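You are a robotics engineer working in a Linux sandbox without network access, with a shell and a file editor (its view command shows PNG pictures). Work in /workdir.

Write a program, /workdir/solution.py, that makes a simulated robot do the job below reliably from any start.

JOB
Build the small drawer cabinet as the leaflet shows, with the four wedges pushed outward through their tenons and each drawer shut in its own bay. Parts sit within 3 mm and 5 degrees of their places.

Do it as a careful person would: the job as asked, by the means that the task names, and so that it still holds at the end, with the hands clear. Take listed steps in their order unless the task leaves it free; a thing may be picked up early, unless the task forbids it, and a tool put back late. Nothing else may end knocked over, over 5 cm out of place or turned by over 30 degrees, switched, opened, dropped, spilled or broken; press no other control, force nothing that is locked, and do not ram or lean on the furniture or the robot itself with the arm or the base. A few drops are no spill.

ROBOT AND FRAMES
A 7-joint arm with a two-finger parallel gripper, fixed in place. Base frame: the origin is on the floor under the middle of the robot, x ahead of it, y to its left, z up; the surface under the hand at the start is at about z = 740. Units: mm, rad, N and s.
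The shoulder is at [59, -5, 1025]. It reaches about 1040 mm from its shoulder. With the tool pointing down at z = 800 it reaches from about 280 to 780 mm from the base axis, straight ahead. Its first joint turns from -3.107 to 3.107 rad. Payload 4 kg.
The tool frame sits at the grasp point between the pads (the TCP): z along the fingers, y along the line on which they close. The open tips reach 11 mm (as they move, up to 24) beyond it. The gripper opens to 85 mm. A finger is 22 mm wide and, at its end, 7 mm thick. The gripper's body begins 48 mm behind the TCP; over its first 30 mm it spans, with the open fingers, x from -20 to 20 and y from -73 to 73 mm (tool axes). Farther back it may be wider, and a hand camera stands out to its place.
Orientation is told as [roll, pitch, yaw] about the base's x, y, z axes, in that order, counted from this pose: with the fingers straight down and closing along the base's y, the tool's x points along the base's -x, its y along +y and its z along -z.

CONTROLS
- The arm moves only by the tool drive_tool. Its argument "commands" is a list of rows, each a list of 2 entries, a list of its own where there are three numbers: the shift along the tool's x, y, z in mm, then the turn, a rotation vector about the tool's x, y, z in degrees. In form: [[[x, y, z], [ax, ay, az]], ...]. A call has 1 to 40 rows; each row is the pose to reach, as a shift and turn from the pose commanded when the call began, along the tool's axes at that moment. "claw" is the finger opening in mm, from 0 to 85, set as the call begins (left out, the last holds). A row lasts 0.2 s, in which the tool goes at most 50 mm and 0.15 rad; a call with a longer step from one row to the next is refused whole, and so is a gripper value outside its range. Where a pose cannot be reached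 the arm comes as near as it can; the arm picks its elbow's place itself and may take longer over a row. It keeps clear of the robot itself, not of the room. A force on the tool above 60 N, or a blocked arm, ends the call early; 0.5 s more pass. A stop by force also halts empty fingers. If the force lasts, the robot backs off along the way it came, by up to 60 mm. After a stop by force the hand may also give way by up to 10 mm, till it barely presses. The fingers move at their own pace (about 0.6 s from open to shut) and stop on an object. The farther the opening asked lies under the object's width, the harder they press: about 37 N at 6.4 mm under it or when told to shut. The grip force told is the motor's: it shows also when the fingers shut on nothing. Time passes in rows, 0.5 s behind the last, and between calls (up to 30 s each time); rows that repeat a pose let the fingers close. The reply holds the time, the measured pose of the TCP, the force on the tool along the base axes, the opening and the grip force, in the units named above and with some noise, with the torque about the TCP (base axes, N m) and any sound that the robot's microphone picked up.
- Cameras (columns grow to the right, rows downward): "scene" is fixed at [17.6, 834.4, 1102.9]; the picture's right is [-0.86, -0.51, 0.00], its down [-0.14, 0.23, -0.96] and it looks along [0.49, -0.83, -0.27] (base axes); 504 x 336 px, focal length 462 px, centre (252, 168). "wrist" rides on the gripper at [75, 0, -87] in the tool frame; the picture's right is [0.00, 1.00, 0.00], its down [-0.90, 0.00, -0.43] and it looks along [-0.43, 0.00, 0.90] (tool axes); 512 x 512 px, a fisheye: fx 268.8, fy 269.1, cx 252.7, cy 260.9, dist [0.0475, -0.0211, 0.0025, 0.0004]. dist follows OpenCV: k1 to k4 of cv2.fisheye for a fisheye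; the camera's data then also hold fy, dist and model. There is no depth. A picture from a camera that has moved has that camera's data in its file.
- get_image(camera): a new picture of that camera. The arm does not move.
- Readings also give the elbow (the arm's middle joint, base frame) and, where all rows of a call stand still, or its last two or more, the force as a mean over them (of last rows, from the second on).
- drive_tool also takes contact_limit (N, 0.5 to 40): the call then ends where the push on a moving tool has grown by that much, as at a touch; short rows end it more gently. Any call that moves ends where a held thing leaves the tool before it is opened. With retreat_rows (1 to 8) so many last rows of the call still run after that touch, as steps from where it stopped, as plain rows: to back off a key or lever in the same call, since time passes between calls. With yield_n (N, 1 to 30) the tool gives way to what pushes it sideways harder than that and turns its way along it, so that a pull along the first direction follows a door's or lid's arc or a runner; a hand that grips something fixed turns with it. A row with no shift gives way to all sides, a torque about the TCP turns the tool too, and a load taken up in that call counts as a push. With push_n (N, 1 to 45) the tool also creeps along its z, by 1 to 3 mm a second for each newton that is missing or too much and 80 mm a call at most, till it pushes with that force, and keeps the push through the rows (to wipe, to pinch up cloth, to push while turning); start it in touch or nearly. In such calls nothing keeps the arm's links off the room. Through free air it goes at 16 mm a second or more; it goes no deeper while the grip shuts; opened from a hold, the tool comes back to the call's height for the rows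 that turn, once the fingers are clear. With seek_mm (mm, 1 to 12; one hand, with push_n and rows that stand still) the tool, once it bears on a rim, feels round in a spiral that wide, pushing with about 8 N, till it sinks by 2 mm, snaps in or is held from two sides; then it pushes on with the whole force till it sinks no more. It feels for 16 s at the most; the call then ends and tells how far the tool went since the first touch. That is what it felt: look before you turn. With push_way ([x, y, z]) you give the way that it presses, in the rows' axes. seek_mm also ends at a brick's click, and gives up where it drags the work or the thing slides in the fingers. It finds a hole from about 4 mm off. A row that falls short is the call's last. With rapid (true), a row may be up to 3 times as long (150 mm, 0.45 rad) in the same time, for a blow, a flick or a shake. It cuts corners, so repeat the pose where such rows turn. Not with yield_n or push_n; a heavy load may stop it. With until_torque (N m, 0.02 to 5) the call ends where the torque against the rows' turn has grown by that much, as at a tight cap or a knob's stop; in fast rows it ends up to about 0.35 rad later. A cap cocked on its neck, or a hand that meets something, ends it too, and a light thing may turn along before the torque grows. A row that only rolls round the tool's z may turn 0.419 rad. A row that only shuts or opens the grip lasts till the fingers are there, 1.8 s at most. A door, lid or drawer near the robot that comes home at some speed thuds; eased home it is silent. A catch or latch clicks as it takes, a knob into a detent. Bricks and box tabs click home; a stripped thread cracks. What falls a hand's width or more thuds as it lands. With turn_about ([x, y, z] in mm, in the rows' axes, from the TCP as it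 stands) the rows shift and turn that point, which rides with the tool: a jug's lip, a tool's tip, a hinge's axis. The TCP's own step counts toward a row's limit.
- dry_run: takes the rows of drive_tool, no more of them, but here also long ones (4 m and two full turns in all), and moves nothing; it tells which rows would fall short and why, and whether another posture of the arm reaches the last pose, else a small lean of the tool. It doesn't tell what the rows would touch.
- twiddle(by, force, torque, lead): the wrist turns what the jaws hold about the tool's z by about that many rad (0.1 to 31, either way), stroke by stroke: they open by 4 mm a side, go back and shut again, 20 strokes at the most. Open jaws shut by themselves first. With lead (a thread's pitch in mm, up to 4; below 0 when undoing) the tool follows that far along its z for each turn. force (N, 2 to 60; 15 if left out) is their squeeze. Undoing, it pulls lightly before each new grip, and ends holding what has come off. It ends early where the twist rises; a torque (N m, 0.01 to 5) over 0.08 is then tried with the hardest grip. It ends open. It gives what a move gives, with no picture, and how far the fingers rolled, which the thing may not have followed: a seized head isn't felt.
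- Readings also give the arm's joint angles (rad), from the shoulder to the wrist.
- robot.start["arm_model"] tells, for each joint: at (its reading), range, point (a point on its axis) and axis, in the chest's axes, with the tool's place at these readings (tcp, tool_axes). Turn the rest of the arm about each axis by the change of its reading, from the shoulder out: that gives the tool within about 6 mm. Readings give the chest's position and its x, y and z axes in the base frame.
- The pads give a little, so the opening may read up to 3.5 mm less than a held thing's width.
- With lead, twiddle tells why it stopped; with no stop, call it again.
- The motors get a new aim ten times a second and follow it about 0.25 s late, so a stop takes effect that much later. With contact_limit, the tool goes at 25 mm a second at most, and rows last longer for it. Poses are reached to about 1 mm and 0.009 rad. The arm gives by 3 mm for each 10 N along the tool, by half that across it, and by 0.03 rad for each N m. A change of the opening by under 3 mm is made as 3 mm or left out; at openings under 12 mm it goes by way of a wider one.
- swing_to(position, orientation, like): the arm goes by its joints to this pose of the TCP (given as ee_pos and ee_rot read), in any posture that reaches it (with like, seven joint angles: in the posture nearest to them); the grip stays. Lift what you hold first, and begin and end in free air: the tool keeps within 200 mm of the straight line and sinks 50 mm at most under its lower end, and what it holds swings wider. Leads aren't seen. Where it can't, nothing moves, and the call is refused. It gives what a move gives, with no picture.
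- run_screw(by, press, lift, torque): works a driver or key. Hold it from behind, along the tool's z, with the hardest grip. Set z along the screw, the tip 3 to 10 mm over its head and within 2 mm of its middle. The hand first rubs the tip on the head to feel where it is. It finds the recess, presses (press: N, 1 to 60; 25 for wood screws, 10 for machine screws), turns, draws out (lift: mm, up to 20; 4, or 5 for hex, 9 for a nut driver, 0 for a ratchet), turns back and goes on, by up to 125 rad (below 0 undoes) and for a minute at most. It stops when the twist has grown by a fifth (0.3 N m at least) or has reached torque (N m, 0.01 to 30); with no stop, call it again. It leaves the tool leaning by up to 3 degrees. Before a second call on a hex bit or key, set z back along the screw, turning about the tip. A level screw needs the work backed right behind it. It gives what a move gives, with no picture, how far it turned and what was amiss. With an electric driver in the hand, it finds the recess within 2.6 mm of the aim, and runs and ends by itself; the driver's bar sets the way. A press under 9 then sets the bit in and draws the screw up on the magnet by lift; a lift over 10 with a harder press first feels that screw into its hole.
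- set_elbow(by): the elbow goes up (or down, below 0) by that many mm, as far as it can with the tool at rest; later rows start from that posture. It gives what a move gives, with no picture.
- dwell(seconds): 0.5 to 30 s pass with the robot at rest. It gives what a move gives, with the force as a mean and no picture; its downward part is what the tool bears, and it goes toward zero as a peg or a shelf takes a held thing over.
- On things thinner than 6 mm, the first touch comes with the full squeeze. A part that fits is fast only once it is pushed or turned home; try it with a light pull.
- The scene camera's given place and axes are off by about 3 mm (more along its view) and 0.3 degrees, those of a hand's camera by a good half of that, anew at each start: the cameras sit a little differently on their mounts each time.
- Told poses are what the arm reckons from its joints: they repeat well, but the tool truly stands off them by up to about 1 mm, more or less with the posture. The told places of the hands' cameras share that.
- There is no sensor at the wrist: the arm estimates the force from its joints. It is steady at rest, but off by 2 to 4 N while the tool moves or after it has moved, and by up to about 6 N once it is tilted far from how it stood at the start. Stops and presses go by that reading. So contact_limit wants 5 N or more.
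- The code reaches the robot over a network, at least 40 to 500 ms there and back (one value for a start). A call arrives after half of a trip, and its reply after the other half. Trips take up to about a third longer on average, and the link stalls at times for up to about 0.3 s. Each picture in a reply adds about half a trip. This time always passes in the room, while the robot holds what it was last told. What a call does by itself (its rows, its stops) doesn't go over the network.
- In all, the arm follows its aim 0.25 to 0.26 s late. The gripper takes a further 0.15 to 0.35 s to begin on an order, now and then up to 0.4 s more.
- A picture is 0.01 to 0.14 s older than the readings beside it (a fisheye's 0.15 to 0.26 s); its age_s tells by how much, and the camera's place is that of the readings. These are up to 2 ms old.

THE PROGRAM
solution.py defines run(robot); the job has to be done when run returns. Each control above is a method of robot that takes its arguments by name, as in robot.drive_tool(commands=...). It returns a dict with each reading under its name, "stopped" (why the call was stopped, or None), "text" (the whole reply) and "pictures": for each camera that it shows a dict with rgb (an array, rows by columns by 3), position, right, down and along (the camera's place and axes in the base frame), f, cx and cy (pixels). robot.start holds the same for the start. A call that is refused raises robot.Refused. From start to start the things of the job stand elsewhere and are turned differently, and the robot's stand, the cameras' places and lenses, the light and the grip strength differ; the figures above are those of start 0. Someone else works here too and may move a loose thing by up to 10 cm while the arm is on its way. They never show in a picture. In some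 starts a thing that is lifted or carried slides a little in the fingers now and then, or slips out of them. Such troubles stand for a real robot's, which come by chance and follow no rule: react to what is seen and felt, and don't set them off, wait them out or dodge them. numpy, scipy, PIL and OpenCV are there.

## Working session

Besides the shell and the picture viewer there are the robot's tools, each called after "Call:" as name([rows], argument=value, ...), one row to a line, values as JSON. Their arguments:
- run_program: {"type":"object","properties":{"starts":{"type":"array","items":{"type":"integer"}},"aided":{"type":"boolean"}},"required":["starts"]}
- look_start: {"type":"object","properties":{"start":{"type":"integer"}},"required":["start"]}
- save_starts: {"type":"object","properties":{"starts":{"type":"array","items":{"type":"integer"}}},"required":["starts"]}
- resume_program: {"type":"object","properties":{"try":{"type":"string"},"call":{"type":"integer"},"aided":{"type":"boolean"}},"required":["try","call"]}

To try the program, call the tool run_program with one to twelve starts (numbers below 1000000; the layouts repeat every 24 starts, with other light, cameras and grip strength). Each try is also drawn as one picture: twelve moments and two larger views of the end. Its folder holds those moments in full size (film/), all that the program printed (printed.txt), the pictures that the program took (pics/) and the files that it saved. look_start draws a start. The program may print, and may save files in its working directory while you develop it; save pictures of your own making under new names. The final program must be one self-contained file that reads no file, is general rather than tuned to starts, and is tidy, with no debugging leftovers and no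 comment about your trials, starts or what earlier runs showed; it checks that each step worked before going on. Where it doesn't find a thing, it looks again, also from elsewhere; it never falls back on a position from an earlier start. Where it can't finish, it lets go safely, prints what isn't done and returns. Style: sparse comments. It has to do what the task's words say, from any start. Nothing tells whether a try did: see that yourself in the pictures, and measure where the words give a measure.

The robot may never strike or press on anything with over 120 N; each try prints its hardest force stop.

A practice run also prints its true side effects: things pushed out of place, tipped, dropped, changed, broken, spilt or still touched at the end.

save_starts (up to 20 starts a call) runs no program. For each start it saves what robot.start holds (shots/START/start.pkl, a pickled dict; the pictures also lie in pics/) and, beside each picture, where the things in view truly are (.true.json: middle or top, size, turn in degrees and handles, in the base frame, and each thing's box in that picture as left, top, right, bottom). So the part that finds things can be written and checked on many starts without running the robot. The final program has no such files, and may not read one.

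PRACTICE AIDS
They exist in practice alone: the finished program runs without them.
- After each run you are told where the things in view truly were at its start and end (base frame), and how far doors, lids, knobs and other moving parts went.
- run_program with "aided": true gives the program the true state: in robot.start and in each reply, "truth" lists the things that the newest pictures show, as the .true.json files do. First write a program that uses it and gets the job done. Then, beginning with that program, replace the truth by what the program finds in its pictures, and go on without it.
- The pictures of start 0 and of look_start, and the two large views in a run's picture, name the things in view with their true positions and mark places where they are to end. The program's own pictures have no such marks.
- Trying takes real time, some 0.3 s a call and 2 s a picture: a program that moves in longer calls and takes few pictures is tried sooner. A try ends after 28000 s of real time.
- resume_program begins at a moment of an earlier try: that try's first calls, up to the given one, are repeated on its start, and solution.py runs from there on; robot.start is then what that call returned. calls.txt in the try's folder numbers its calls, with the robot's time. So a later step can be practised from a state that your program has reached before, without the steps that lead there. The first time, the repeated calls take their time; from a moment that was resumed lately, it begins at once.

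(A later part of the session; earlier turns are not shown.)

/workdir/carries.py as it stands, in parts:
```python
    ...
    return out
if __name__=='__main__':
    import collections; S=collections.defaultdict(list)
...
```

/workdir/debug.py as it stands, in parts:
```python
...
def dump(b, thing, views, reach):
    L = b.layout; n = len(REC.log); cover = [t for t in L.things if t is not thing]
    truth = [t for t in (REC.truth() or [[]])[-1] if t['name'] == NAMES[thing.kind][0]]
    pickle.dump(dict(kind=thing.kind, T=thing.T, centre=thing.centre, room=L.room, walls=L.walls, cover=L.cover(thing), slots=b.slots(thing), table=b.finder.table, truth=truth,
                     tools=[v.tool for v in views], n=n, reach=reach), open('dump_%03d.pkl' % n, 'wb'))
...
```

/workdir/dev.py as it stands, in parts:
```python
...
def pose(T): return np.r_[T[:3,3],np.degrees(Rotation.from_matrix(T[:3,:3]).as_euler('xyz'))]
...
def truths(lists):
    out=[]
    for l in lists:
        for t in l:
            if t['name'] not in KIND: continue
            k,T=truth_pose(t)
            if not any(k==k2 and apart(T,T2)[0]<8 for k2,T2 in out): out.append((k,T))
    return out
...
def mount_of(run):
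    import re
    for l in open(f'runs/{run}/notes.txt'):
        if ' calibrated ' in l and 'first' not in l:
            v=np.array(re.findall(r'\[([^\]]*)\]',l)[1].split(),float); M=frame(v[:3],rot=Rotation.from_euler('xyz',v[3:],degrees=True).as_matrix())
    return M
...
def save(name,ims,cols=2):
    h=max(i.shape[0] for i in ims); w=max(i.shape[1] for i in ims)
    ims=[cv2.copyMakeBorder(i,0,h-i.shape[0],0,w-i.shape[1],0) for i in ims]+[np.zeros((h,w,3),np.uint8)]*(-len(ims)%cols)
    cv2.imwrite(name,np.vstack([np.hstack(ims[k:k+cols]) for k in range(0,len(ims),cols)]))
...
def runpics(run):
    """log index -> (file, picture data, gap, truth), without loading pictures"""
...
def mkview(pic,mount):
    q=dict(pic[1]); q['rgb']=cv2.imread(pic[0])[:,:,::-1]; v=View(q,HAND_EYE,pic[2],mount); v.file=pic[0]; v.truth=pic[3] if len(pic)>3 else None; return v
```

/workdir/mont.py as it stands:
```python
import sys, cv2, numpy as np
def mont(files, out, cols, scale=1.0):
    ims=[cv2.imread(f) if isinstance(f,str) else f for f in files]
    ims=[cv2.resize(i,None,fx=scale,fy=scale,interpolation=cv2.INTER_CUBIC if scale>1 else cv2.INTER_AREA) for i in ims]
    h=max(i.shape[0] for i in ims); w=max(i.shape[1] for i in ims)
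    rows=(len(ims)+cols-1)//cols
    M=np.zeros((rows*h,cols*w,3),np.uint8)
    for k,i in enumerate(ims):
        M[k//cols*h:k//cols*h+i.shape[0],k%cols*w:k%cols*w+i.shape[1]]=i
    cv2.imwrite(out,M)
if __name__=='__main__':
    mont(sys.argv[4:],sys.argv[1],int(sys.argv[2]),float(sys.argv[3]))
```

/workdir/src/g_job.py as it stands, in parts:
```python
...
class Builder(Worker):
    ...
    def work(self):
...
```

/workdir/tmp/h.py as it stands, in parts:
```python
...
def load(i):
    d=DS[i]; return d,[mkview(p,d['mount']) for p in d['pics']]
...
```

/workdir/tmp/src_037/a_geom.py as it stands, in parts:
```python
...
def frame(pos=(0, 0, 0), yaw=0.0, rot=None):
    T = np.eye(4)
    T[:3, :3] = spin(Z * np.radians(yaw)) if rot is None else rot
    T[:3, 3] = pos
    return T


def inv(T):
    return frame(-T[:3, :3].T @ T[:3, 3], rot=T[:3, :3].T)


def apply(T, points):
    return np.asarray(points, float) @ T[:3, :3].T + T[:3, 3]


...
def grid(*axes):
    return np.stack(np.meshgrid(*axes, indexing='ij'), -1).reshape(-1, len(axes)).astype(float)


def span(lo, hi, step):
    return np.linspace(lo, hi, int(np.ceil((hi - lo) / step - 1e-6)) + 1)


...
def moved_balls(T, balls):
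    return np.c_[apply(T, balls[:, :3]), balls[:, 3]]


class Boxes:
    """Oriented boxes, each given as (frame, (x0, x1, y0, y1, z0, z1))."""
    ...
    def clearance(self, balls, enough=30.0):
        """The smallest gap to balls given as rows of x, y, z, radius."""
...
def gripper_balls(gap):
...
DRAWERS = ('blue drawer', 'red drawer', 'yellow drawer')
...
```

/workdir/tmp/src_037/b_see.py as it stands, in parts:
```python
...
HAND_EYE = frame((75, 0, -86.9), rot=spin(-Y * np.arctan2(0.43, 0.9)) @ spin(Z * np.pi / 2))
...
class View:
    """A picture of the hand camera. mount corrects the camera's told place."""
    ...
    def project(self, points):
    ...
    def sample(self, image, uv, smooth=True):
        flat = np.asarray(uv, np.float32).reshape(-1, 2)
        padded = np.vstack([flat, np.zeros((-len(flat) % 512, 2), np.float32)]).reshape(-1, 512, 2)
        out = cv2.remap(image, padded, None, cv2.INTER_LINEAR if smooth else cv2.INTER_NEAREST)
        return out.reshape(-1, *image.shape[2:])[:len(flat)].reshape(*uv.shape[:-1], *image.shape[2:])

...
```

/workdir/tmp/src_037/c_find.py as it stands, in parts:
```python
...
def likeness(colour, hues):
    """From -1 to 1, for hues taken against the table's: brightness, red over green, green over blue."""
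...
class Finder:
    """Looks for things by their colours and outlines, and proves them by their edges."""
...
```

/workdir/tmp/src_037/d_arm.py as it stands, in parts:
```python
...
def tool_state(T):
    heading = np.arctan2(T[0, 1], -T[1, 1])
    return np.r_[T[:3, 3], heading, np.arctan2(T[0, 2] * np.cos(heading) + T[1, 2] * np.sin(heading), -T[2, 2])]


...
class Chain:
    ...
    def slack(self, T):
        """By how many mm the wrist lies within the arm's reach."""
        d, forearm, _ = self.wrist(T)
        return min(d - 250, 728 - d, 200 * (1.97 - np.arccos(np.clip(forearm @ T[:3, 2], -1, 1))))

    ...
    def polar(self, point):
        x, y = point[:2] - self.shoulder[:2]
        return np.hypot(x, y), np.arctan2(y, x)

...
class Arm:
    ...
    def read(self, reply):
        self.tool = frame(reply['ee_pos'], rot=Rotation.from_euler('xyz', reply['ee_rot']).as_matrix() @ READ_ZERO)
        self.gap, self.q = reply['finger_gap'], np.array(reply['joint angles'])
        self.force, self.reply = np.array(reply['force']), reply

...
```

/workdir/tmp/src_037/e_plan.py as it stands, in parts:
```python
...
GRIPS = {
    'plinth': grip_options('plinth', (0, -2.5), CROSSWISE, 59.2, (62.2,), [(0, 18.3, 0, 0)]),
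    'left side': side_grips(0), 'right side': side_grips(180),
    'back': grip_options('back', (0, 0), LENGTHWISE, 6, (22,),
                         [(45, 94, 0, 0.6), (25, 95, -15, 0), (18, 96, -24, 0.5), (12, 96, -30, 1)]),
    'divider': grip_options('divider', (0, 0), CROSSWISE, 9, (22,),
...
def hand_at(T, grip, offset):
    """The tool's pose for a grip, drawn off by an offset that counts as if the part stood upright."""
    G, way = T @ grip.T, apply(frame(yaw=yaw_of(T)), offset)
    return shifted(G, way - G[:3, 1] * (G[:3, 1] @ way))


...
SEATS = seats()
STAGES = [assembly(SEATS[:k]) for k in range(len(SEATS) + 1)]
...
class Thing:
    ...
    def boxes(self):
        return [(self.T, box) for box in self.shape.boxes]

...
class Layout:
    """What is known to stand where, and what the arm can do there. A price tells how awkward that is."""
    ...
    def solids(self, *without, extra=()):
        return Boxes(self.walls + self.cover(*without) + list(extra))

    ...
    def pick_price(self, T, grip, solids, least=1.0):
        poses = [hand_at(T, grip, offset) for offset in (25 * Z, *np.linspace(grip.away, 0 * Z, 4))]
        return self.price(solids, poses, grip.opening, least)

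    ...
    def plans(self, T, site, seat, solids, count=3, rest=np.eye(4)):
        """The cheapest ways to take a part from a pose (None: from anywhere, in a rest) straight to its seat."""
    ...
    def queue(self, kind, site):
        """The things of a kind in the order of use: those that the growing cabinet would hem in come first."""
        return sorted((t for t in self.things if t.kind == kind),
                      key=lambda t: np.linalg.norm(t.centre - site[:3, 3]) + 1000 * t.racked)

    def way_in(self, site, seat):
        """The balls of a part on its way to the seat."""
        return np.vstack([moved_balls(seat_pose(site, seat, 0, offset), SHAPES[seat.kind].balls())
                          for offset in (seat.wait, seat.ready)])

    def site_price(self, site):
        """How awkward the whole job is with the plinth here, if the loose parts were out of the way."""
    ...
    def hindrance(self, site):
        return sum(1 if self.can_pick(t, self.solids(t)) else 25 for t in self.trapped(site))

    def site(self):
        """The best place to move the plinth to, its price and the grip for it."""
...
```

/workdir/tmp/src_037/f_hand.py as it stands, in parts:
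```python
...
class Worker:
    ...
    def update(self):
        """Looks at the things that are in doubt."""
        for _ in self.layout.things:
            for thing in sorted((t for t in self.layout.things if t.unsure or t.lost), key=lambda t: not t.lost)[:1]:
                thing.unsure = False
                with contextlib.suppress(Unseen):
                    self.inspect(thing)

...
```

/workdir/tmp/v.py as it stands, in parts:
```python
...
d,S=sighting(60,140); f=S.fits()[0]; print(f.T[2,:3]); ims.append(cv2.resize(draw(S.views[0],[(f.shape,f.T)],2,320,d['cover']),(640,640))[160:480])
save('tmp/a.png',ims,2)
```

```bash
cd /workdir && sed -n 70,140p dev.py; sed -n 80,130p debug.py; cat src/d_arm.py
```

```text
def mount_of(run):
    import re
    for l in open(f'runs/{run}/notes.txt'):
        if ' calibrated ' in l and 'first' not in l:
            v=np.array(re.findall(r'\[([^\]]*)\]',l)[1].split(),float); M=frame(v[:3],rot=Rotation.from_euler('xyz',v[3:],degrees=True).as_matrix())
    return M
def P(*v): return frame(v[:3],rot=Rotation.from_euler('xyz',v[3:],degrees=True).as_matrix())
def save(name,ims,cols=2):
    h=max(i.shape[0] for i in ims); w=max(i.shape[1] for i in ims)
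    ims=[cv2.copyMakeBorder(i,0,h-i.shape[0],0,w-i.shape[1],0) for i in ims]+[np.zeros((h,w,3),np.uint8)]*(-len(ims)%cols)
    cv2.imwrite(name,np.vstack([np.hstack(ims[k:k+cols]) for k in range(0,len(ims),cols)]))
def offline(run,stage):
    """A Builder restored from a checkpoint, without a robot."""
    s=pickle.load(open(f'runs/{run}/state_{stage:02d}.pkl','rb'))
    class R: start=dict(s['start'],pictures={'wrist':s['wrist']})
    b=Builder(R); d=open('/workdir/debug.py').read(); g=dict(globals()); exec(d[d.index('def restore'):d.index('def resumed')],g); g['restore'](b,s); return b
def surveyed(run):
    """A Builder with the layout of the first truth lists, without a robot."""
    V,L=runviews(run,mount_of(run)); vs=[V[k] for k in V if 5<k<17]
    st=dict(L[0][2])
    class R: start=st
    b=Builder(R); b.finder=f=Finder(vs[:2]); f.depth_doubt=0; lay=b.layout
    tr=truths([d['truth'] for _,_,d in L[:19] if 'truth' in d])
    T=[T for k,T in tr if k=='left side'][0]; room=frame((*T[:2,3],TABLE),yaw_of(T))@frame((117,0,0))
    lay.furnish(room); lay.things=[Thing(k,T,racked=k in('left side','right side','back','divider')) for k,T in tr]
    lay.cabinet=[t for t in lay.things if t.kind=='plinth'][0]
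    lay.furniture+=f.leaflet(vs,room,lay.cover()); return b,V,L
def runpics(run):
    """log index -> (file, picture data, gap, truth), without loading pictures"""
    L=pickle.load(open(f'runs/{run}/log.pkl','rb')); fs=sorted(glob.glob(f'runs/{run}/pics/*_wrist.png'))
    pos=np.array([json.load(open(f[:-4]+'.json'))['position'] for f in fs]); num=np.array([int(os.path.basename(f).split('_')[0]) for f in fs]); gap=85; out={}
    for i,(n,kw,d) in enumerate(L):
        gap=d.get('finger_gap',gap)
        if n=='get_image' and 'wrist' in d.get('pictures',{}):
            p=d['pictures']['wrist']; k=(np.abs(pos-p['position']).sum(1)+abs(num-i)*1e-3).argmin(); out[i+1]=(fs[k],p,gap,d.get('truth'))
    return out,L
def mkview(pic,mount):
    q=dict(pic[1]); q['rgb']=cv2.imread(pic[0])[:,:,::-1]; v=View(q,HAND_EYE,pic[2],mount); v.file=pic[0]; v.truth=pic[3] if len(pic)>3 else None; return v
    b.arm.aim, b.arm.hand_eye, b.arm.q, b.arm.gap, b.arm.tool = s['aim'], s['hand_eye'], s['q'], s['gap'], s['tool']; b.arm.mount[:] = s['mount']
    b.finder = Finder.__new__(Finder); vars(b.finder).update(s['finder']); vars(b).update(s['plain'])
    b.fitted = {k: Fitted(Thing(f[0], np.eye(4)), Grip(*f[1]), f[2]) for k, f in b.fitted.items()}
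    L = b.layout; L.room, L.walls, L.furniture, L.things = s['room'], s['walls'], s['furniture'], []
    L.leaflet = L.furniture[4:]
    for is_cabinet, d in s['things']:
        t = Thing(d['kind'], d['T']); vars(t).update(d); L.things.append(t)
        if is_cabinet: L.cabinet, t.shape = t, STAGES[b.done]
def resumed(b):
    if STATE is None: return False
    restore(b, STATE); experiment(b); return True
BUILDER = None
DROP = {}
def experiment(b):
    global BUILDER
    BUILDER = b
    if SKEW:
        now, tool_for, put_in = [0, 0], Builder.tool_for, Builder.put_in
        def put(self, seat, *a):
            now[:] = (SKEW.get(seat.kind) or [(0, 0)]).pop(0); note('SKEW', now)
            return put_in(self, seat, *a)
        Builder.put_in, Builder.tool_for = put, lambda self, T: tool_for(self, shifted(T, (*now, 0)))
SKEW = {}
def dump(b, thing, views, reach):
    L = b.layout; n = len(REC.log); cover = [t for t in L.things if t is not thing]
    truth = [t for t in (REC.truth() or [[]])[-1] if t['name'] == NAMES[thing.kind][0]]
    pickle.dump(dict(kind=thing.kind, T=thing.T, centre=thing.centre, room=L.room, walls=L.walls, cover=L.cover(thing), slots=b.slots(thing), table=b.finder.table, truth=truth,
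                     tools=[v.tool for v in views], n=n, reach=reach), open('dump_%03d.pkl' % n, 'wb'))
AFTER = ''
def resumed(b):
    if STATE is None: return False
    restore(b, STATE); experiment(b)
    if AFTER:
        b.arm.read(REC.robot.start); b.arm.aim = b.arm.tool
        def lose(kind, was, now):
            t = min((t for t in b.layout.things if t.kind == kind), key=lambda t: np.linalg.norm(t.centre[:2] - was))
            t.T, t.lost, t.racked = frame((*now, 740)), True, False
        exec(AFTER); b.update()
    return True


# ---------------------------------------------------------------- the arm

class Trouble(Exception):
    """A step didn't work out."""


class Unseen(Trouble):
    """There is no place to look at a thing from."""


class Failure(Exception):
    """The job can't go on."""


def tool_pose(x, y, z, heading, tilt):
    """The fingers close along a level line, and lean by tilt towards the heading of the camera's side."""
    c, s, ct, st = np.cos(heading), np.sin(heading), np.cos(tilt), np.sin(tilt)
    return np.array([[c * ct, s, c * st, x], [s * ct, -c, s * st, y], [st, 0, -ct, z], [0, 0, 0, 1]])


def tool_state(T):
    heading = np.arctan2(T[0, 1], -T[1, 1])
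    return np.r_[T[:3, 3], heading, np.arctan2(T[0, 2] * np.cos(heading) + T[1, 2] * np.sin(heading), -T[2, 2])]


def between(A, B, share):
    turn = Rotation.from_matrix(A[:3, :3].T @ B[:3, :3]).as_rotvec()
    return frame(A[:3, 3] + share * (B - A)[:3, 3], rot=A[:3, :3] @ spin(turn * share))


def line(A, B, step=35.0, turn=7.4):
    """Poses from just after A up to B, in steps of so many mm and degrees at the most."""
    count = int(max(1, *np.ceil(np.divide(apart(A, B), (step, turn)))))
    return [between(A, B, k / count) for k in range(1, count + 1)]


# the robot's own mast and the head on it
MAST = Boxes([(frame(), (-50, -40, 149, 159, 700, 1600)), (frame(), (-70, 40, 75, 285, 1455, 1590))])


class Chain:
    """The joints. They follow a path as the arm does, by the least joint motion."""

    def __init__(self, start):
        model = start['arm_model']
        chest = frame(start['chest position'], rot=np.array(start['chest axes']).T)
        self.at, self.range = np.array(model['at']), np.array(model['range'])
        self.points, self.axes = apply(chest, model['point']), unit(np.array(model['axis']) @ chest[:3, :3].T)
        self.tool = chest @ frame(model['tcp'], rot=Rotation.from_matrix(np.array(model['tool_axes']).T).as_matrix())
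        self.shoulder = np.r_[self.points[0, :2], self.points[1, 2]]
        self.hand = np.linalg.norm(self.points[5] - self.tool[:3, 3])
        self.range += np.outer([0.05, 0.05, 0.05, 0.03, 0.08, 0.04, 0], (1, -1))
        self.range[3, 0] = 0.22

    def forward(self, q):
        R, t, points, axes = np.eye(3), np.zeros(3), [], []
        for point, axis, turn in zip(self.points, self.axes, spin(self.axes * (q - self.at)[:, None])):
            points.append(R @ point + t)
            axes.append(R @ axis)
            R = R @ turn
            t = points[-1] - R @ point
        return frame(t, rot=R) @ self.tool, np.array(points), np.array(axes)

    def follow(self, q, T):
        """The joints and their places at a nearby pose, or None where one comes to its end."""
        before = q
        for _ in range(6):
            now, points, axes = self.forward(q)
            error = np.r_[(T - now)[:3, 3] / 1000, Rotation.from_matrix(T[:3, :3] @ now[:3, :3].T).as_rotvec()]
            if np.abs(error).max() < 0.002:
                fine = (q >= self.range[:, 0]).all() and (q <= self.range[:, 1]).all()
                return (q, points) if fine and np.abs(q - before).max() < 0.7 else None
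            J = np.hstack([np.cross(axes, now[:3, 3] - points) / 1000, axes]).T
            step = J.T @ np.linalg.solve(J @ J.T + 1e-6 * np.eye(6), error)
            if not self.range[6, 0] < q[6] + step[6] < self.range[6, 1]:
                J[:, 6] = 0
                step = J.T @ np.linalg.solve(J @ J.T + 1e-6 * np.eye(6), error)
            q = q + step
        return None

    def wrist(self, T):
        """With the elbow up: the wrist's distance from the shoulder, and the forearm's axes, along and inward."""
        wrist = T[:3, 3] - self.hand * T[:3, 2] - self.shoulder
        d = np.linalg.norm(wrist)
        c = np.clip((d * d + FOREARM ** 2 - UPPER_ARM ** 2) / (2 * d * FOREARM), -1, 1)
        s, out, up = np.sqrt(1 - c * c), wrist / d, unit(Z - wrist * wrist[2] / d ** 2)
        return d, c * out - s * up, -s * out - c * up

    def slack(self, T):
        """By how many mm the wrist lies within the arm's reach."""
        d, forearm, _ = self.wrist(T)
        return min(d - 250, 728 - d, 200 * (1.97 - np.arccos(np.clip(forearm @ T[:3, 2], -1, 1))))

    def strain(self, T):
        """A price for a wrist that is straight or bent backwards, where its joints spin."""
        _, forearm, inward = self.wrist(T)
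        return 6 * max(0, 0.35 - np.arctan2(inward @ T[:3, 2], forearm @ T[:3, 2]))

    def sag(self, q):
        """How far the elbow can rise with the wrist at rest, without coming near the mast."""
        points = self.forward(q)[1]
        axis = unit(points[5] - self.shoulder)
        hub = self.shoulder + axis * (axis @ (points[3] - self.shoulder))
        top = hub + unit(Z - axis * axis[2]) * np.linalg.norm(points[3] - hub)
        near = MAST.distance(np.array([top, points[3]])).min(0)
        return top[2] - points[3, 2] if near[0] > min(70, near[1]) else 0.0

    def polar(self, point):
        x, y = point[:2] - self.shoulder[:2]
        return np.hypot(x, y), np.arctan2(y, x)

    def place(self, radius, azimuth):
        return self.shoulder[0] + radius * np.cos(azimuth), self.shoulder[1] + radius * np.sin(azimuth)


class Planner:
    """Finds a way for a body (balls in the tool's frame) among solids."""

    def __init__(self, chain, solids, body, step, hazard=None):
        self.chain, self.solids, self.body, self.step, self.hazard = chain, solids, body, step, hazard
        self.random = np.random.default_rng(0)

    def clearance(self, T, enough=30.0):
        return self.solids.clearance(np.c_[apply(T, self.body[:, :3]), self.body[:, 3]], enough)

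    def posture(self, q, poses):
        """The joints after the poses, or None where the arm can't follow or its links come too near."""
        def links(points):
            return np.vstack([np.linspace(points[2], points[3], 3), np.linspace(points[3], points[5], 6)[1:]])

        least = min(63, MAST.distance(links(self.chain.forward(q)[1])).min() - 1)
        for T in poses:
            found = self.chain.follow(q, T)
            if found is None:
                return None
            q, points = found[0], links(found[1])
            if MAST.distance(points).min() < least or self.solids.clearance(np.c_[points, np.full(8, 58.0)]) < 5:
                return None
        return q

    def sketch(self, a, b):
        """A random way between two states in radius, azimuth, height, heading and tilt."""
        pick, chance = self.random.uniform, lambda p: self.random.random() < p
        b = b.copy()
        if chance(0.35):
            b[3] -= 2 * np.pi * np.sign(b[3] - a[3] + 1e-9)
        low = min(a[2], b[2])
        height = low + (max(1150, a[2], b[2]) - low) * pick() ** 2
        rise, sink, out, back = a.copy(), b.copy(), a.copy(), b.copy()
        for near, via in ((rise, out), (sink, back)):
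            if chance(0.5):
                via[0] = pick(340, 640)
            if chance(0.25):
                via[1] += pick(-0.4, 0.4)
            if chance(0.3):
                via[4] *= pick(-0.2, 0.6)
            if height < via[2] and chance(0.35):
                near[:2], via[2] = via[:2], height
            else:
                via[2] = max(via[2], height)
                near[2] += (via[2] - near[2]) * self.random.choice([0, 1, pick()])
        if chance(0.5):
            out[3], back[3] = a[3] + np.sort(pick(0, 1, 2)) * (b[3] - a[3])
        return np.array([a, rise, out, back, sink, b])

    def lengths(self, way):
        d = np.diff(way, axis=0)
        shift = np.sqrt(d[:, 0] ** 2 + (d[:, 1] * np.maximum(way[1:, 0], way[:-1, 0])) ** 2 + d[:, 2] ** 2)
        return np.maximum(shift / self.step, np.hypot(d[:, 3], d[:, 4]) / 0.13)

    def effort(self, way):
        if self.hazard is None:
            return np.ceil(self.lengths(way)).sum()
        radius, azimuth, height = np.linspace(way[:-1], way[1:], 7).T[:3]
        return self.lengths(way) @ (1 + self.hazard(np.stack([*self.chain.place(radius, azimuth), height], -1)).mean(1))

    def route(self, q, A, B, then=(), easy=False):
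        """Poses from A to B, from where the arm can go on through the poses then. Without q, joints don't count."""
        def clear(way, margin):
            counts = np.ceil(self.lengths(way) - 1e-6).astype(int)
            states = [s for p, r, n in zip(way, way[1:], counts) for s in np.linspace(p, r, n + 1)[1:]]
            poses = [tool_pose(*self.chain.place(*s[:2]), *s[2:]) for s in states[:-1]]
            if not self.blocked(poses, ends, margin, 0.12):
                poses = [T for P, Q in zip([A] + poses, poses + [B]) for T in line(P, Q, 48)]
                return None if self.blocked(self.close_passes([A] + poses), ends, 4, 0.04) else poses

        def followed(poses, twists):
            if q is None:
                return True
            last = self.posture(q, poses + after)
            return last is not None and (np.abs(last[[2, 4]]) < np.maximum(twists, np.abs(q[[2, 4]]))).all()

        a, b = (np.r_[self.chain.polar(s), s[2:]] for s in (tool_state(A), tool_state(B)))
        b[3] = a[3] + wrap(b[3] - a[3])
        ways = sorted([np.array([a, b])] + [self.sketch(a, b) for _ in range(600)], key=self.effort)
        ends = [(T[:3, 3], T[:3, :3], self.clearance(T) - 1) for T in (A, B)]
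        after = [T for P, Q in zip([B, *then], then) for T in line(P, Q)]
        for margin, twists in ((22, (1.5, 1.5)), (10, (1.5, 2.2)), (5, (2.2, 3.0)))[:1 if easy else 3]:
            misses, skip = {}, {}
            for k, way in enumerate(ways):
                turn = round(way[-1, 3], 2)
                poses = k >= skip.get(turn, 0) and clear(way, margin)
                if poses and followed(poses, twists):
                    for other in self.variants(way) if self.hazard and len(way) > 2 else ():
                        safer = clear(other, margin)
                        if safer and followed(safer, twists):
                            way[:], poses = other, safer
                    return poses
                if poses:
                    misses[turn] = misses.get(turn, 0) + 1
                    skip[turn] = k + 4 * misses[turn]
        return None

    def variants(self, way):
        """Ways that take less effort than a way does at the time, and differ less and less from it."""
        for size in np.linspace(1.2, 0.3, 320):
            other, first = way.copy(), self.random.integers(1, 5)
            step = size * self.random.normal(size=5) * (50, 0.09, 50, 0.4, 0.15) * (self.random.random(5) < 0.45)
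            other[first:min(5, first + self.random.integers(1, 5))] += step
            if self.effort(other) < 0.99 * self.effort(way):
                yield other

    def close_passes(self, poses):
        """More poses in those steps in which a thin thing could be skipped."""
        gaps = [self.clearance(T) for T in poses]
        return [T for P, Q, a, b in zip(poses, poses[1:], gaps, gaps[1:]) if a + b < apart(P, Q) @ np.array([1, 2.5])
                for T in line(P, Q, 6, 2)[:-1]]

    def blocked(self, poses, ends, margin, growth):
        """Whether a pose comes too near. From the ends on, the gap has to grow to the margin."""
        for k in self.random.permutation(len(poses)):
            T = poses[k]
            need = min(margin, *(gap + growth * (np.linalg.norm(T[:3, 3] - p) + 40 * np.abs(T[:3, :3] - R).max())
                                 for p, R, gap in ends))
            if self.chain.slack(T) < 0 or self.clearance(T, margin) < need:
                return True
        return False


class Arm:
    """The robot's controls, and the pose that it was last told to take (aim)."""

    def __init__(self, robot):
        self.robot, self.chain, self.mount = robot, Chain(robot.start), np.eye(4)
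        self.read(robot.start)
        self.aim, self.raised = self.tool, None
        hand_eye = inv(self.tool) @ camera_pose(robot.start['pictures']['wrist'])
        self.hand_eye = HAND_EYE if np.less(apart(hand_eye, HAND_EYE), (2.5, 0.6)).all() else hand_eye

    def read(self, reply):
        self.tool = frame(reply['ee_pos'], rot=Rotation.from_euler('xyz', reply['ee_rot']).as_matrix() @ READ_ZERO)
        self.gap, self.q = reply['finger_gap'], np.array(reply['joint angles'])
        self.force, self.reply = np.array(reply['force']), reply

    def drive(self, poses, **options):
        """Goes through the poses and tells whether it got to the last."""
        for first in range(0, len(poses), 40):
            start = self.aim
            rows = [inv(start) @ T for T in poses[first:first + 40]]
            commands = [[T[:3, 3].tolist(), Rotation.from_matrix(T[:3, :3]).as_rotvec(degrees=True).tolist()]
                        for T in rows]
            self.read(self.robot.drive_tool(commands=commands, **options))
            last = start @ rows[-1]
            self.aim = frame(last[:3, 3], rot=Rotation.from_matrix(last[:3, :3]).as_matrix())
            shift, turn = apart(self.aim, self.tool)
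            if self.reply['stopped'] or shift > 7 or turn > 4:
                note('stop', self.reply['stopped'], 'off %.1f %.1f' % (shift, turn), self.force, self.q)  # dbg
                self.aim = self.halt([start] + poses[first:first + 40])
                return False
        return True

    def halt(self, poses):
        """The aim after a stop: on the poses' line, as far along as the tool got."""
        way = [T for A, B in zip(poses, poses[1:]) for T in line(A, B, 0.3 if apart(A, self.tool)[0] < 12 else 50)]
        nearest = min(way, key=lambda T: np.linalg.norm((T - self.tool)[:3, 3]))
        return nearest if np.less(apart(nearest, self.tool), (2.5, 1.5)).all() else self.tool

    def settle(self):
        """In free air: draws the remembered aim towards the measured pose."""
        step = inv(self.aim) @ self.tool
        self.aim = nudged(self.aim, 0.25 * np.r_[step[:3, 3], Rotation.from_matrix(step[:3, :3]).as_rotvec()])

    def glide(self, poses, **options):
        """Like drive, but it sets off and comes to rest gently."""
        poses = [between(self.aim, poses[0], 0.35)] + poses
        return self.drive(poses[:-1] + [between(*poses[-2:], 0.7)] + poses[-1:] * 2, **options)

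    def move(self, T, step=30.0, **options):
        return self.glide(line(self.aim, T, step), **options)

    def claw(self, opening):
        self.drive([self.aim], claw=float(opening))

    def raise_elbow(self):
        sag = self.chain.sag(self.q)
        if sag > 15 and self.reply is not self.raised:
            before = self.q  # dbg
            self.read(self.robot.set_elbow(by=float(min(sag + 5, 400))))
            self.raised = self.reply
            note('elbow', round(sag), round(self.chain.sag(self.q)), before, self.q, pose(inv(self.aim) @ self.tool))  # dbg
            if apart(self.aim, self.tool)[0] > 2.5:
                self.aim = self.tool

    def swing(self, T):
        """Goes to a high pose with the elbow up."""
        azimuth = self.chain.polar(T[:3, 3])[1]
        like = [azimuth, 0.35, 0, 1.4, 0, 1.4, wrap(tool_state(T)[3] - azimuth)]
        angles = Rotation.from_matrix(T[:3, :3] @ READ_ZERO).as_euler('xyz')
        self.read(self.robot.swing_to(position=T[:3, 3].tolist(), orientation=angles.tolist(),
                                      like=list(map(float, like))))
        self.aim = T if apart(T, self.tool)[0] < 4 else self.tool

    def calibrate(self, view):
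        """Corrects the camera's told place by where the open fingers show. Tells whether they do."""
        view, limits = view.of_hand(), spread(6, 6, 6, 0.3, 0.3, 0.3)
        fit = Fit([view], pads_shape(), view.tool, limits, (), self.hand_eye[:3, 3])
        fit = Fit([view], pads_shape(), fit.T, limits, (), self.hand_eye[:3, 3], False)
        if fit.score > 0.7:
            self.mount[:] = inv(view.told) @ view.tool @ inv(fit.T) @ view.told
        note('calibrated', round(fit.score, 2), pose(self.mount))  # dbg
        return fit.score > 0.7

    def look(self):
        view = View(self.robot.get_image(camera='wrist')['pictures']['wrist'], self.hand_eye, self.gap, self.mount)
        self.tool = view.tool
        return view
```

```bash
cd /workdir && cat >> dev.py <<'E'
def replayed(run,upto=None,quiet=True):
    """Runs the current code against the logged replies as long as its calls are of the same kind; returns the Builder."""
    pics,L=runpics(run)
    class Stop(BaseException): pass
    class R:
        class Refused(Exception): pass
        start=dict(L[0][2]); k=0
        def __getattr__(s,name):
            def call(**kw):
                R.k+=1
                if R.k>=len(L) or L[R.k][0]!=name or (upto and R.k>=upto): raise Stop()
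                d=dict(L[R.k][2])
                if 'refused' in d: raise R.Refused(d['refused'])
                if R.k+1 in pics: d['pictures']={'wrist':dict(pics[R.k+1][1],rgb=cv2.imread(pics[R.k+1][0])[:,:,::-1])}
                return d
            return call
    g=globals(); old=g['note']
    g.update(resumed=lambda b:False,experiment=lambda b:None,checkpoint=lambda b:False,dump=lambda *a:None)
    import traceback; g['traceback']=traceback
    if quiet: g['note']=lambda *a:None
    b=Builder(R())
    try: b.work()
    except Stop: pass
    except Failure as e: print('Failure',e)
    finally: g['note']=old
    b.calls=R.k; return b
E
./r - <<'E'
from dev import *
b=replayed('038_start43',18+5); L=b.layout; print(b.calls,[ (t.kind) for t in L.things][7:9], L.chain.shoulder)
p=L.cabinet; print(pose(inv(L.room)@p.T))
for g in GRIPS['plinth']:
    poses=[hand_at(p.T,g,o) for o in (25*Z,*np.linspace(g.away,0*Z,4))]
    print([round(L.chain.slack(T),1) for T in poses],[round(L.solids(p).clearance(moved_balls(T,gripper_balls(g.opening))),1) for T in poses],L.pick_price(p.T,g,L.solids(p)), L.chain.polar(poses[0][:3,3]))
print(L.site_price(p.T),L.hindrance(p.T))
E
```

```text
23 ['plinth', 'top'] [  60.    -0.1 1024.8]
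[275.44 -30.44   0.     0.     0.    13.77]
[np.float64(111.0), np.float64(108.7), np.float64(110.8), np.float64(112.6), np.float64(114.0)] [np.float64(7.1), np.float64(14.3), np.float64(7.4), np.float64(1.5), np.float64(1.1)] 0.962234689456821 (np.float64(610.802102185966), np.float64(0.5902678713440839))
[np.float64(111.0), np.float64(108.7), np.float64(110.8), np.float64(112.6), np.float64(114.0)] [30.0, 30.0, 30.0, 30.0, np.float64(19.0)] 0.0 (np.float64(610.802102185966), np.float64(0.5902678713440839))
inf 0
```

```bash
cd /workdir && grep -h " site " runs/0[23]*_start19/notes.txt | head -5; ./r - <<'E'
from dev import *
import time
b=replayed('038_start43',18+5); L=b.layout; p=L.cabinet
print(pose(L.room))
def why(self,site):
    racked, total = [t for t in self.things if t.racked], []
    for seat in SEATS[-3:] + SEATS[:-3]:
        stage, options = Thing('plinth', site, STAGES[seat.index]), []
        for part in [t for t in self.queue(seat.kind, site) if t in racked] or [None]:
            others = [box for t in racked if t is not part and seat.kind not in DRAWERS for box in t.boxes()]
            if Boxes(self.furniture + others).clearance(self.way_in(site, seat)) > 4:
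                solids = Boxes(self.walls + self.furniture + others + stage.boxes())
                options += [(price, part) for price, _, _ in self.plans(part and part.T, site, seat, solids, 1)]
            if options: break
        if not options: return seat.name
        total.append(options[0][0]); racked=[t for t in racked if t is not options[0][1]]
    return round(sum(total),1)
from collections import Counter
C=Counter(); log=[]
old=Layout.site_price
def sp(self,site):
    w=why(self,site); C[w if isinstance(w,str) else 'ok']+=1; log.append((pose(inv(L.room)@site)[[0,1,5]],w)); return np.inf if isinstance(w,str) else w
Layout.site_price=sp
t=time.time(); print(L.site()[0],time.time()-t); print(C); print(log[:6])
for t in L.things[:7]: print(t.kind,[ (round(L.pick_price(t.T,g,L.solids(t)),1),round(L.chain.slack(t.T@g.T))) for g in GRIPS[t.kind] if g.up[2]>0.9][:8])
print([ (pose(inv(L.room)@T).round()[:2]) for T,_ in L.leaflet])
E
```

```text
[24 64] site [324.3  -51.51   0.     0.     0.    20.  ]
[23 54] site [324.59 -51.12   0.     0.     0.    20.  ]
[30 77] site [324.6  -51.38   0.     0.     0.    20.  ]
[395.68 558.43 740.     0.     0.   -45.05]
inf 38.0648410320282
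Counter({'back': 196, 'right side': 38, 'blue drawer': 6, 'red drawer': 1})
[(array([300.44, -30.44,   0.  ]), 'back'), (array([300.44, -50.44,   0.  ]), 'back'), (array([300.44, -30.44, -10.  ]), 'back'), (array([300.44, -30.44,  10.  ]), 'back'), (array([300.44, -70.44,   0.  ]), 'back'), (array([325.44, -30.44,   0.  ]), 'back')]
left side [(inf, 4), (inf, -22), (np.float64(1.4), 24), (inf, 4), (np.float64(1.1), 28), (inf, -18)]
right side [(np.float64(1.6), 21), (np.float64(0.3), 41), (inf, 3), (np.float64(1.6), 21), (inf, -1), (np.float64(0.5), 38)]
back [(inf, -15), (inf, -32), (inf, -44), (inf, -51), (inf, 1), (inf, 8), (inf, 11), (inf, 13)]
divider [(inf, 68), (inf, -12), (inf, 222), (inf, 230), (inf, 173), (inf, 172), (inf, 230), (inf, 49)]
divider [(0.0, 78), (inf, -3), (np.float64(0.9), 208), (np.float64(0.3), 234), (np.float64(2.2), 157), (0.0, 185), (np.float64(0.8), 216), (0.0, 59)]
divider [(0.0, 85), (inf, 3), (np.float64(1.0), 198), (np.float64(0.4), 224), (np.float64(2.3), 145), (0.0, 193), (np.float64(0.9), 206), (0.0, 66)]
divider [(0.0, 90), (inf, 7), (np.float64(1.1), 192), (np.float64(0.5), 218), (np.float64(2.4), 138), (0.0, 199), (np.float64(1.0), 200), (0.0, 70)]
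[array([360., 250.]), array([440., 385.]), array([520., 220.]), array([560., 315.]), array([600., 350.]), array([640., 200.]), array([680., 190.]), array([720., 185.]), array([760., 325.]), array([840., 255.])]
```

```bash
cd /workdir && ./r - <<'E'
from dev import *
for run in ('038_start43','037_start19'):
    b=replayed(run,19); L=b.layout; t=L.things[2]
    print(run,L.chain.shoulder,L.chain.hand,pose(t.T)[:3],[tuple(pose(inv(L.room)@T).round()[:2].tolist()) for T,_ in L.leaflet])
    for g in GRIPS['back'][4:]:
        poses=[hand_at(t.T,g,o) for o in (25*Z,*np.linspace(g.away,0*Z,4))]
        print(np.array([L.chain.slack(T) for T in poses]).round(),np.array([L.solids(t).clearance(moved_balls(T,gripper_balls(g.opening))) for T in poses]).round(),tool_state(poses[-1]))
E
python3 - <<'E'
import pickle,glob,numpy as np
P=[]
for f in glob.glob('/workdir/shots/*/start.pkl'):
    s=pickle.load(open(f,'rb')); P.append(list(s['chest position'])+[np.degrees(s['chest axes'][0][1])])
P=np.array(P); print(len(P),P.min(0),P.max(0),P.std(0))
E
```

```text
038_start43 [  60.    -0.1 1024.8] 309.50085621852486 [655.77 401.24 746.  ] [(360.0, 250.0), (440.0, 385.0), (520.0, 220.0), (560.0, 315.0), (600.0, 350.0), (640.0, 200.0), (680.0, 190.0), (720.0, 185.0), (760.0, 325.0), (840.0, 255.0)]
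[ -4. -16. -10.  -4.   1.] [30. 30. 30. 30. 30.] [623.97 433.09 864.45   2.36   0.  ]
[3. 3. 6. 8. 8.] [30. 30. 30. 30. 30.] [635.1  421.95 867.46   2.36  -0.26]
[ 7. -1.  5.  9. 11.] [30. 30. 30. 30. 30.] [638.32 418.71 868.81   2.36  -0.42]
[ 9. -4.  4.  9. 13.] [30. 30. 30. 30. 30.] [641.48 415.55 868.67   2.36  -0.52]
037_start19 [  60.1    -0.19 1024.8 ] 309.50008077543697 [655.77 400.7  746.  ] [(360.0, 230.0), (400.0, 220.0), (440.0, 220.0), (480.0, 210.0), (520.0, 200.0), (560.0, 195.0), (600.0, 190.0), (640.0, 185.0), (680.0, 175.0), (720.0, 170.0), (760.0, 205.0), (800.0, 230.0), (840.0, 245.0)]
[ -4. -16.  -9.  -3.   2.] [30. 30. 30. 30. 30.] [623.93 432.5  864.45   2.36   0.  ]
[3. 4. 7. 9. 9.] [30. 30. 30. 30. 30.] [635.07 421.37 867.46   2.36  -0.26]
[ 7. -0.  6. 10. 12.] [30. 30. 30. 30. 30.] [638.3  418.15 868.81   2.36  -0.42]
[ 9. -3.  4. 10. 14.] [30. 30. 30. 30. 30.] [641.46 414.99 868.67   2.36  -0.52]
84 [-3.00000000e-01 -2.00000000e-01  1.02460000e+03 -2.29183118e-02] [2.00000000e-01 2.00000000e-01 1.02500000e+03 1.14591559e-02] [0.11548846 0.10740048 0.09694892 0.00763456]
```

```bash
cd /workdir && ./r - <<'E'
from dev import *
pics,L=runpics('038_start38'); M=mount_of('038_start38')
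ks=[k for k in pics if 4<k<17]; vs=[mkview(pics[k],M) for k in ks]
f=Finder(vs[:2]); print(f.table)
T=frame((565,257,740),-47); pts=apply(T,grid(span(-110,110,20),span(-45,45,15),[24]))
for k,v in zip(ks,vs):
    h=v.sample(v.hues,v.project(pts))-f.table; print(k,np.median(h,0),np.median(likeness('pale',h)),np.median(v.sample(v.rgb,v.project(pts)),0))
save('tmp/a.png',[v.rgb[:,:,::-1].astype(np.uint8) for v in vs[1:5]],2)
E
```

```text
[ 5.18 -0.04  0.04]
6 [0.38 0.04 0.16] 1.0 [254.33 254.12 206.64]
8 [0.38 0.04 0.07] -0.1556243554815202 [254.34 254.34 225.16]
10 [0.38 0.04 0.03] -1.0 [254.04 254.12 235.27]
12 [0.38 0.04 0.22] 1.0 [254.16 253.94 192.77]
14 [0.38 0.04 0.25] 1.0 [254.01 253.83 186.65]
16 [0.38 0.04 0.08] 0.2561025514141173 [253.74 253.71 223.36]
```

View /workdir/tmp/a.png

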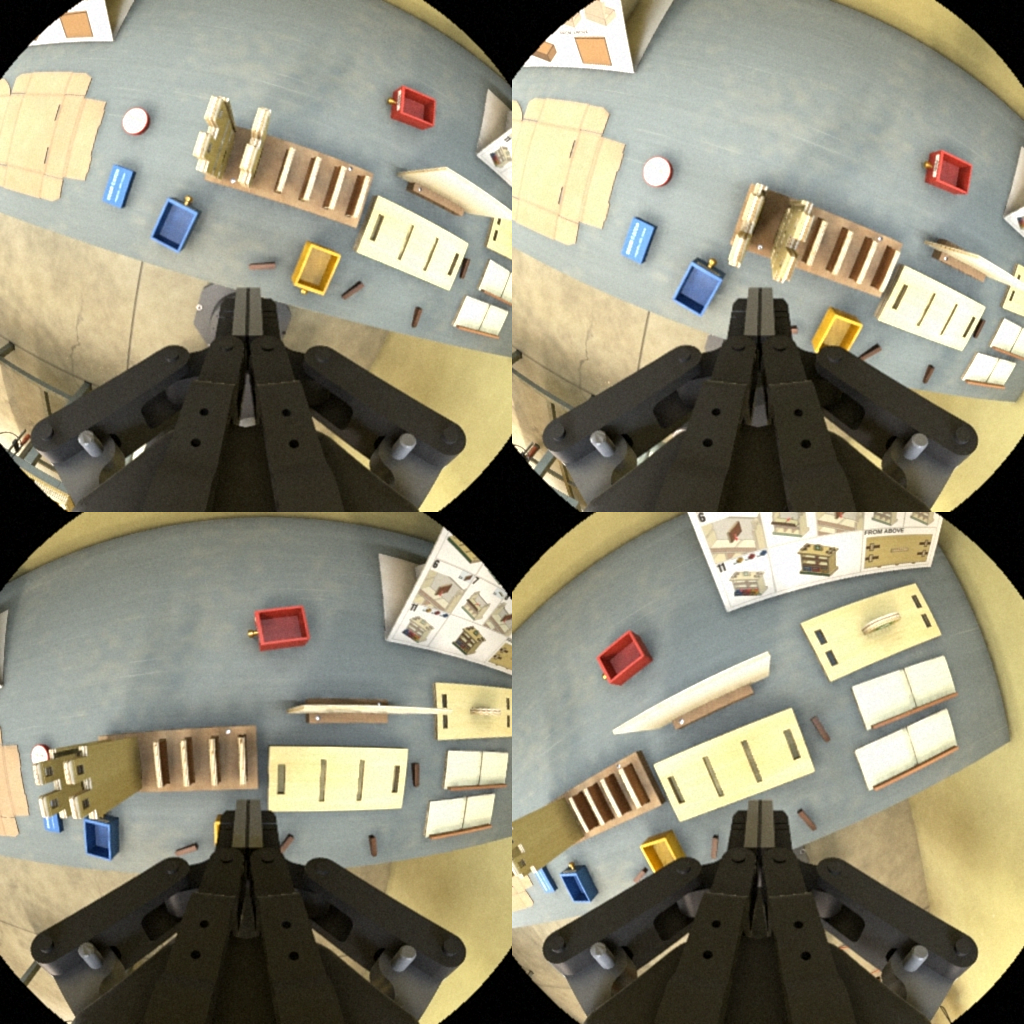

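```bash
cd /workdir && sed -n 1,95p src/b_see.py; ls -d runs/* | sed 's/.*_start//' | sort -n | uniq -c | awk '{printf "%s(%s) ",$2,$1}'; du -sh runs; df -h . | tail -1
```

```text
# ---------------------------------------------------------------- pictures

HAND_EYE = frame((75, 0, -86.9), rot=spin(-Y * np.arctan2(0.43, 0.9)) @ spin(Z * np.pi / 2))


def camera_pose(picture):
    axes = np.array([picture[k] for k in ('right', 'down', 'along')], float).T
    return frame(picture['position'], rot=Rotation.from_matrix(axes).as_matrix())


class View:
    """A picture of the hand camera. mount corrects the camera's told place."""

    def __init__(self, picture, hand_eye, gap, mount):
        self.lens = picture['f'], picture['fy'], picture['cx'] - 0.5, picture['cy'] - 0.5, np.asarray(picture['dist'])
        self.told = camera_pose(picture)
        self.tool, self.gap, self.mount = self.told @ inv(hand_eye), gap, mount
        self.rgb = np.asarray(picture['rgb'], np.float32)
        r, g, b = cv2.split(cv2.GaussianBlur(self.rgb, (0, 0), 0.6))
        self.tones = cv2.merge([(r + g + b) / 3, r - g, (r + g) / 2 - b])
        r, g, b = (np.log(cv2.GaussianBlur(c, (0, 0), 0.6) + 4) for c in (r, g, b))
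        self.hues = cv2.merge([g, r - g, g - b])
        self.disc = np.zeros(self.rgb.shape[:2], np.uint8)
        cv2.circle(self.disc, (round(self.lens[2]), round(self.lens[3])), 289, 1, -1)
        self.disc[:6], self.disc[-6:], self.disc[:, :6], self.disc[:, -6:] = 0, 0, 0, 0
        hand = np.array([apply(T, corners_of(box)) for T, box in gripper_boxes(self.tool, gap)])
        self.open = self.disc & cv2.erode(self.paint(np.ones_like(self.disc), hand), np.ones((7, 7), np.uint8))

    @property
    def camera(self):
        return self.told @ self.mount

    @property
    def eye(self):
        return self.camera[:3, 3]

    def project(self, points):
        fx, fy, cx, cy, k = self.lens
        c = apply(inv(self.camera), points)
        r = np.hypot(c[..., 0], c[..., 1]) + 1e-9
        t = np.minimum(np.arctan2(r, c[..., 2]), 1.5)
        t2 = t * t
        scale = t * (1 + t2 * (k[0] + t2 * (k[1] + t2 * (k[2] + t2 * k[3])))) / r
        return np.stack([cx + fx * scale * c[..., 0], cy + fy * scale * c[..., 1]], -1)

    def rays(self, uv):
        fx, fy, cx, cy, k = self.lens
        xy, angles = (uv - (cx, cy)) / (fx, fy), np.linspace(0, 1.5, 300)
        t = np.interp(np.linalg.norm(xy, axis=1), angles * np.polyval([*k[::-1], 1], angles ** 2), angles)[:, None]
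        return np.c_[np.sin(t) * unit(xy), np.cos(t)] @ self.camera[:3, :3].T

    def paint(self, mask, solids):
        """Clears the mask where the solids show, each given by eight corners."""
        solids = solids[(apply(inv(self.camera), solids)[..., 2] > 0).any(1)]
        for uv in self.project((solids[:, :, None] + solids[:, None]).reshape(-1, 64, 3) / 2):
            cv2.fillConvexPoly(mask, cv2.convexHull(uv.round().astype(np.int32)), 0)
        return mask

    def of_hand(self):
        """The same picture with the gripper not masked out, for what is held in front of it."""
        view = copy.copy(self)
        view.open = self.disc
        return view

    def beside(self, boxes):
        """The pixels that show none of the boxes."""
        solids = []
        for T, box in boxes:
            cuts = [span(lo - 1.5, hi + 1.5, 80) for lo, hi in np.reshape(box, (3, 2))]
            solids += [apply(T, grid(*piece)) for piece in itertools.product(*[zip(c, c[1:]) for c in cuts])]
        return self.paint(self.open.copy(), np.reshape(solids, (-1, 8, 3)))

    def sample(self, image, uv, smooth=True):
        flat = np.asarray(uv, np.float32).reshape(-1, 2)
        padded = np.vstack([flat, np.zeros((-len(flat) % 512, 2), np.float32)]).reshape(-1, 512, 2)
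        out = cv2.remap(image, padded, None, cv2.INTER_LINEAR if smooth else cv2.INTER_NEAREST)
        return out.reshape(-1, *image.shape[2:])[:len(flat)].reshape(*uv.shape[:-1], *image.shape[2:])

    def sees(self, points, solids):
        seen = self.sample(self.open, self.project(points), False) > 0
        seen[seen] = ~solids.hide(self.eye, points[seen])
        return seen


class Edges:
    """The edge strength across each visible edge sample of a shape, within reach pixels."""
    STEP = 0.5

    def __init__(self, view, shape, T, others, reach):
        self.view, s = view, shape.samples
        points = apply(T, s[:, :3])
        along, out, normal = (s[:, k:k + 3] @ T[:3, :3].T for k in (3, 6, 9))
        facing = (unit(view.eye - points) * normal).sum(1) > 0.06
0(12) 1(11) 2(10) 3(7) 4(6) 5(9) 6(10) 7(6) 8(6) 9(7) 10(5) 11(6) 12(4) 13(5) 14(6) 15(1) 16(2) 17(4) 18(2) 19(4) 20(1) 21(3) 22(2) 23(2) 24(1) 25(1) 26(1) 27(1) 28(1) 29(1) 30(1) 31(1) 32(1) 33(1) 34(1) 35(1) 36(1) 37(1) 38(1) 39(1) 40(1) 41(1) 42(1) 43(1) 44(1) 45(1) 46(1) 47(1) 5.3G	runs
/dev/vda        252G  6.9G   75G   9% /
```

```bash
cd /workdir && cat > sv.py <<'E'
"""Survey check on logged pictures: sv.py gain [starts]"""
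from dev import *
import dev, re
def layouts():
    if os.path.exists('tmp/layouts.pkl'): return pickle.load(open('tmp/layouts.pkl','rb'))
    out={}
    for d in sorted(glob.glob('runs/*_start*'),reverse=True):
        s=int(d.split('start')[1])%24
        if s in out or not os.path.exists(d+'/log.pkl') or int(d[5:8])<12: continue
        L=pickle.load(open(d+'/log.pkl','rb'))
        if len(L)<20 or L[2][0]!='swing_to': continue
        tr=truths([x['truth'] for _,_,x in L[:19] if 'truth' in x])
        if len(tr)==18: out[s]=tr
    pickle.dump(out,open('tmp/layouts.pkl','wb')); return out
def usable():
    out={}
    for d in sorted(glob.glob('runs/*_start*'),reverse=True):
        s=int(d.split('start')[1])
        if s in out or not os.path.exists(d+'/log.pkl') or not os.path.exists(d+'/notes.txt'): continue
        if ' calibrated ' in open(d+'/notes.txt').read(300): out[s]=d[5:]
    return dict(sorted(out.items()))
def views_of(run,gain=1.0,cast=(1,1,1),upto=19):
    pics,L=runpics(run); M=mount_of(run); vs=[]
    for k in pics:
        if 4<k<upto:
            q=dict(pics[k][1]); q['rgb']=np.clip(cv2.imread(pics[k][0])[:,:,::-1]*gain*np.array(cast),0,255); vs.append(View(q,HAND_EYE,pics[k][2],M))
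    return vs,L
if __name__=='__main__':
    dev.note=lambda *a:None
    LAY=layouts(); U=usable(); gain=eval(sys.argv[1]); print(sorted(LAY))
    for s,run in U.items():
        if sys.argv[2:] and str(s) not in sys.argv[2:]: continue
        vs,L=views_of(run,1.0,upto=17); tr=LAY.get(s%24)
        f=Finder(vs[:2])
        T=[T for k,T in tr if k=='plinth'][0] if tr else None
        if tr:
            pts=apply(T,grid(span(-110,110,20),span(-45,45,15),[24])); v=min(vs,key=lambda v:np.linalg.norm(v.eye-T[:3,3]))
            print(s,f.table,np.median(v.sample(v.rgb,v.project(pts)),0).round(),np.median(v.sample(v.hues,v.project(pts))-f.table,0))
E
./r sv.py 1.0
```

```text
[3, 5, 13]
3 [ 5.12 -0.    0.12] [248. 225. 147.] [0.32 0.1  0.28]
5 [ 5.07 -0.06  0.09] [230. 216. 149.] [0.33 0.11 0.28]
13 [4.76 0.01 0.1 ] [199. 175. 115.] [0.43 0.12 0.3 ]
```

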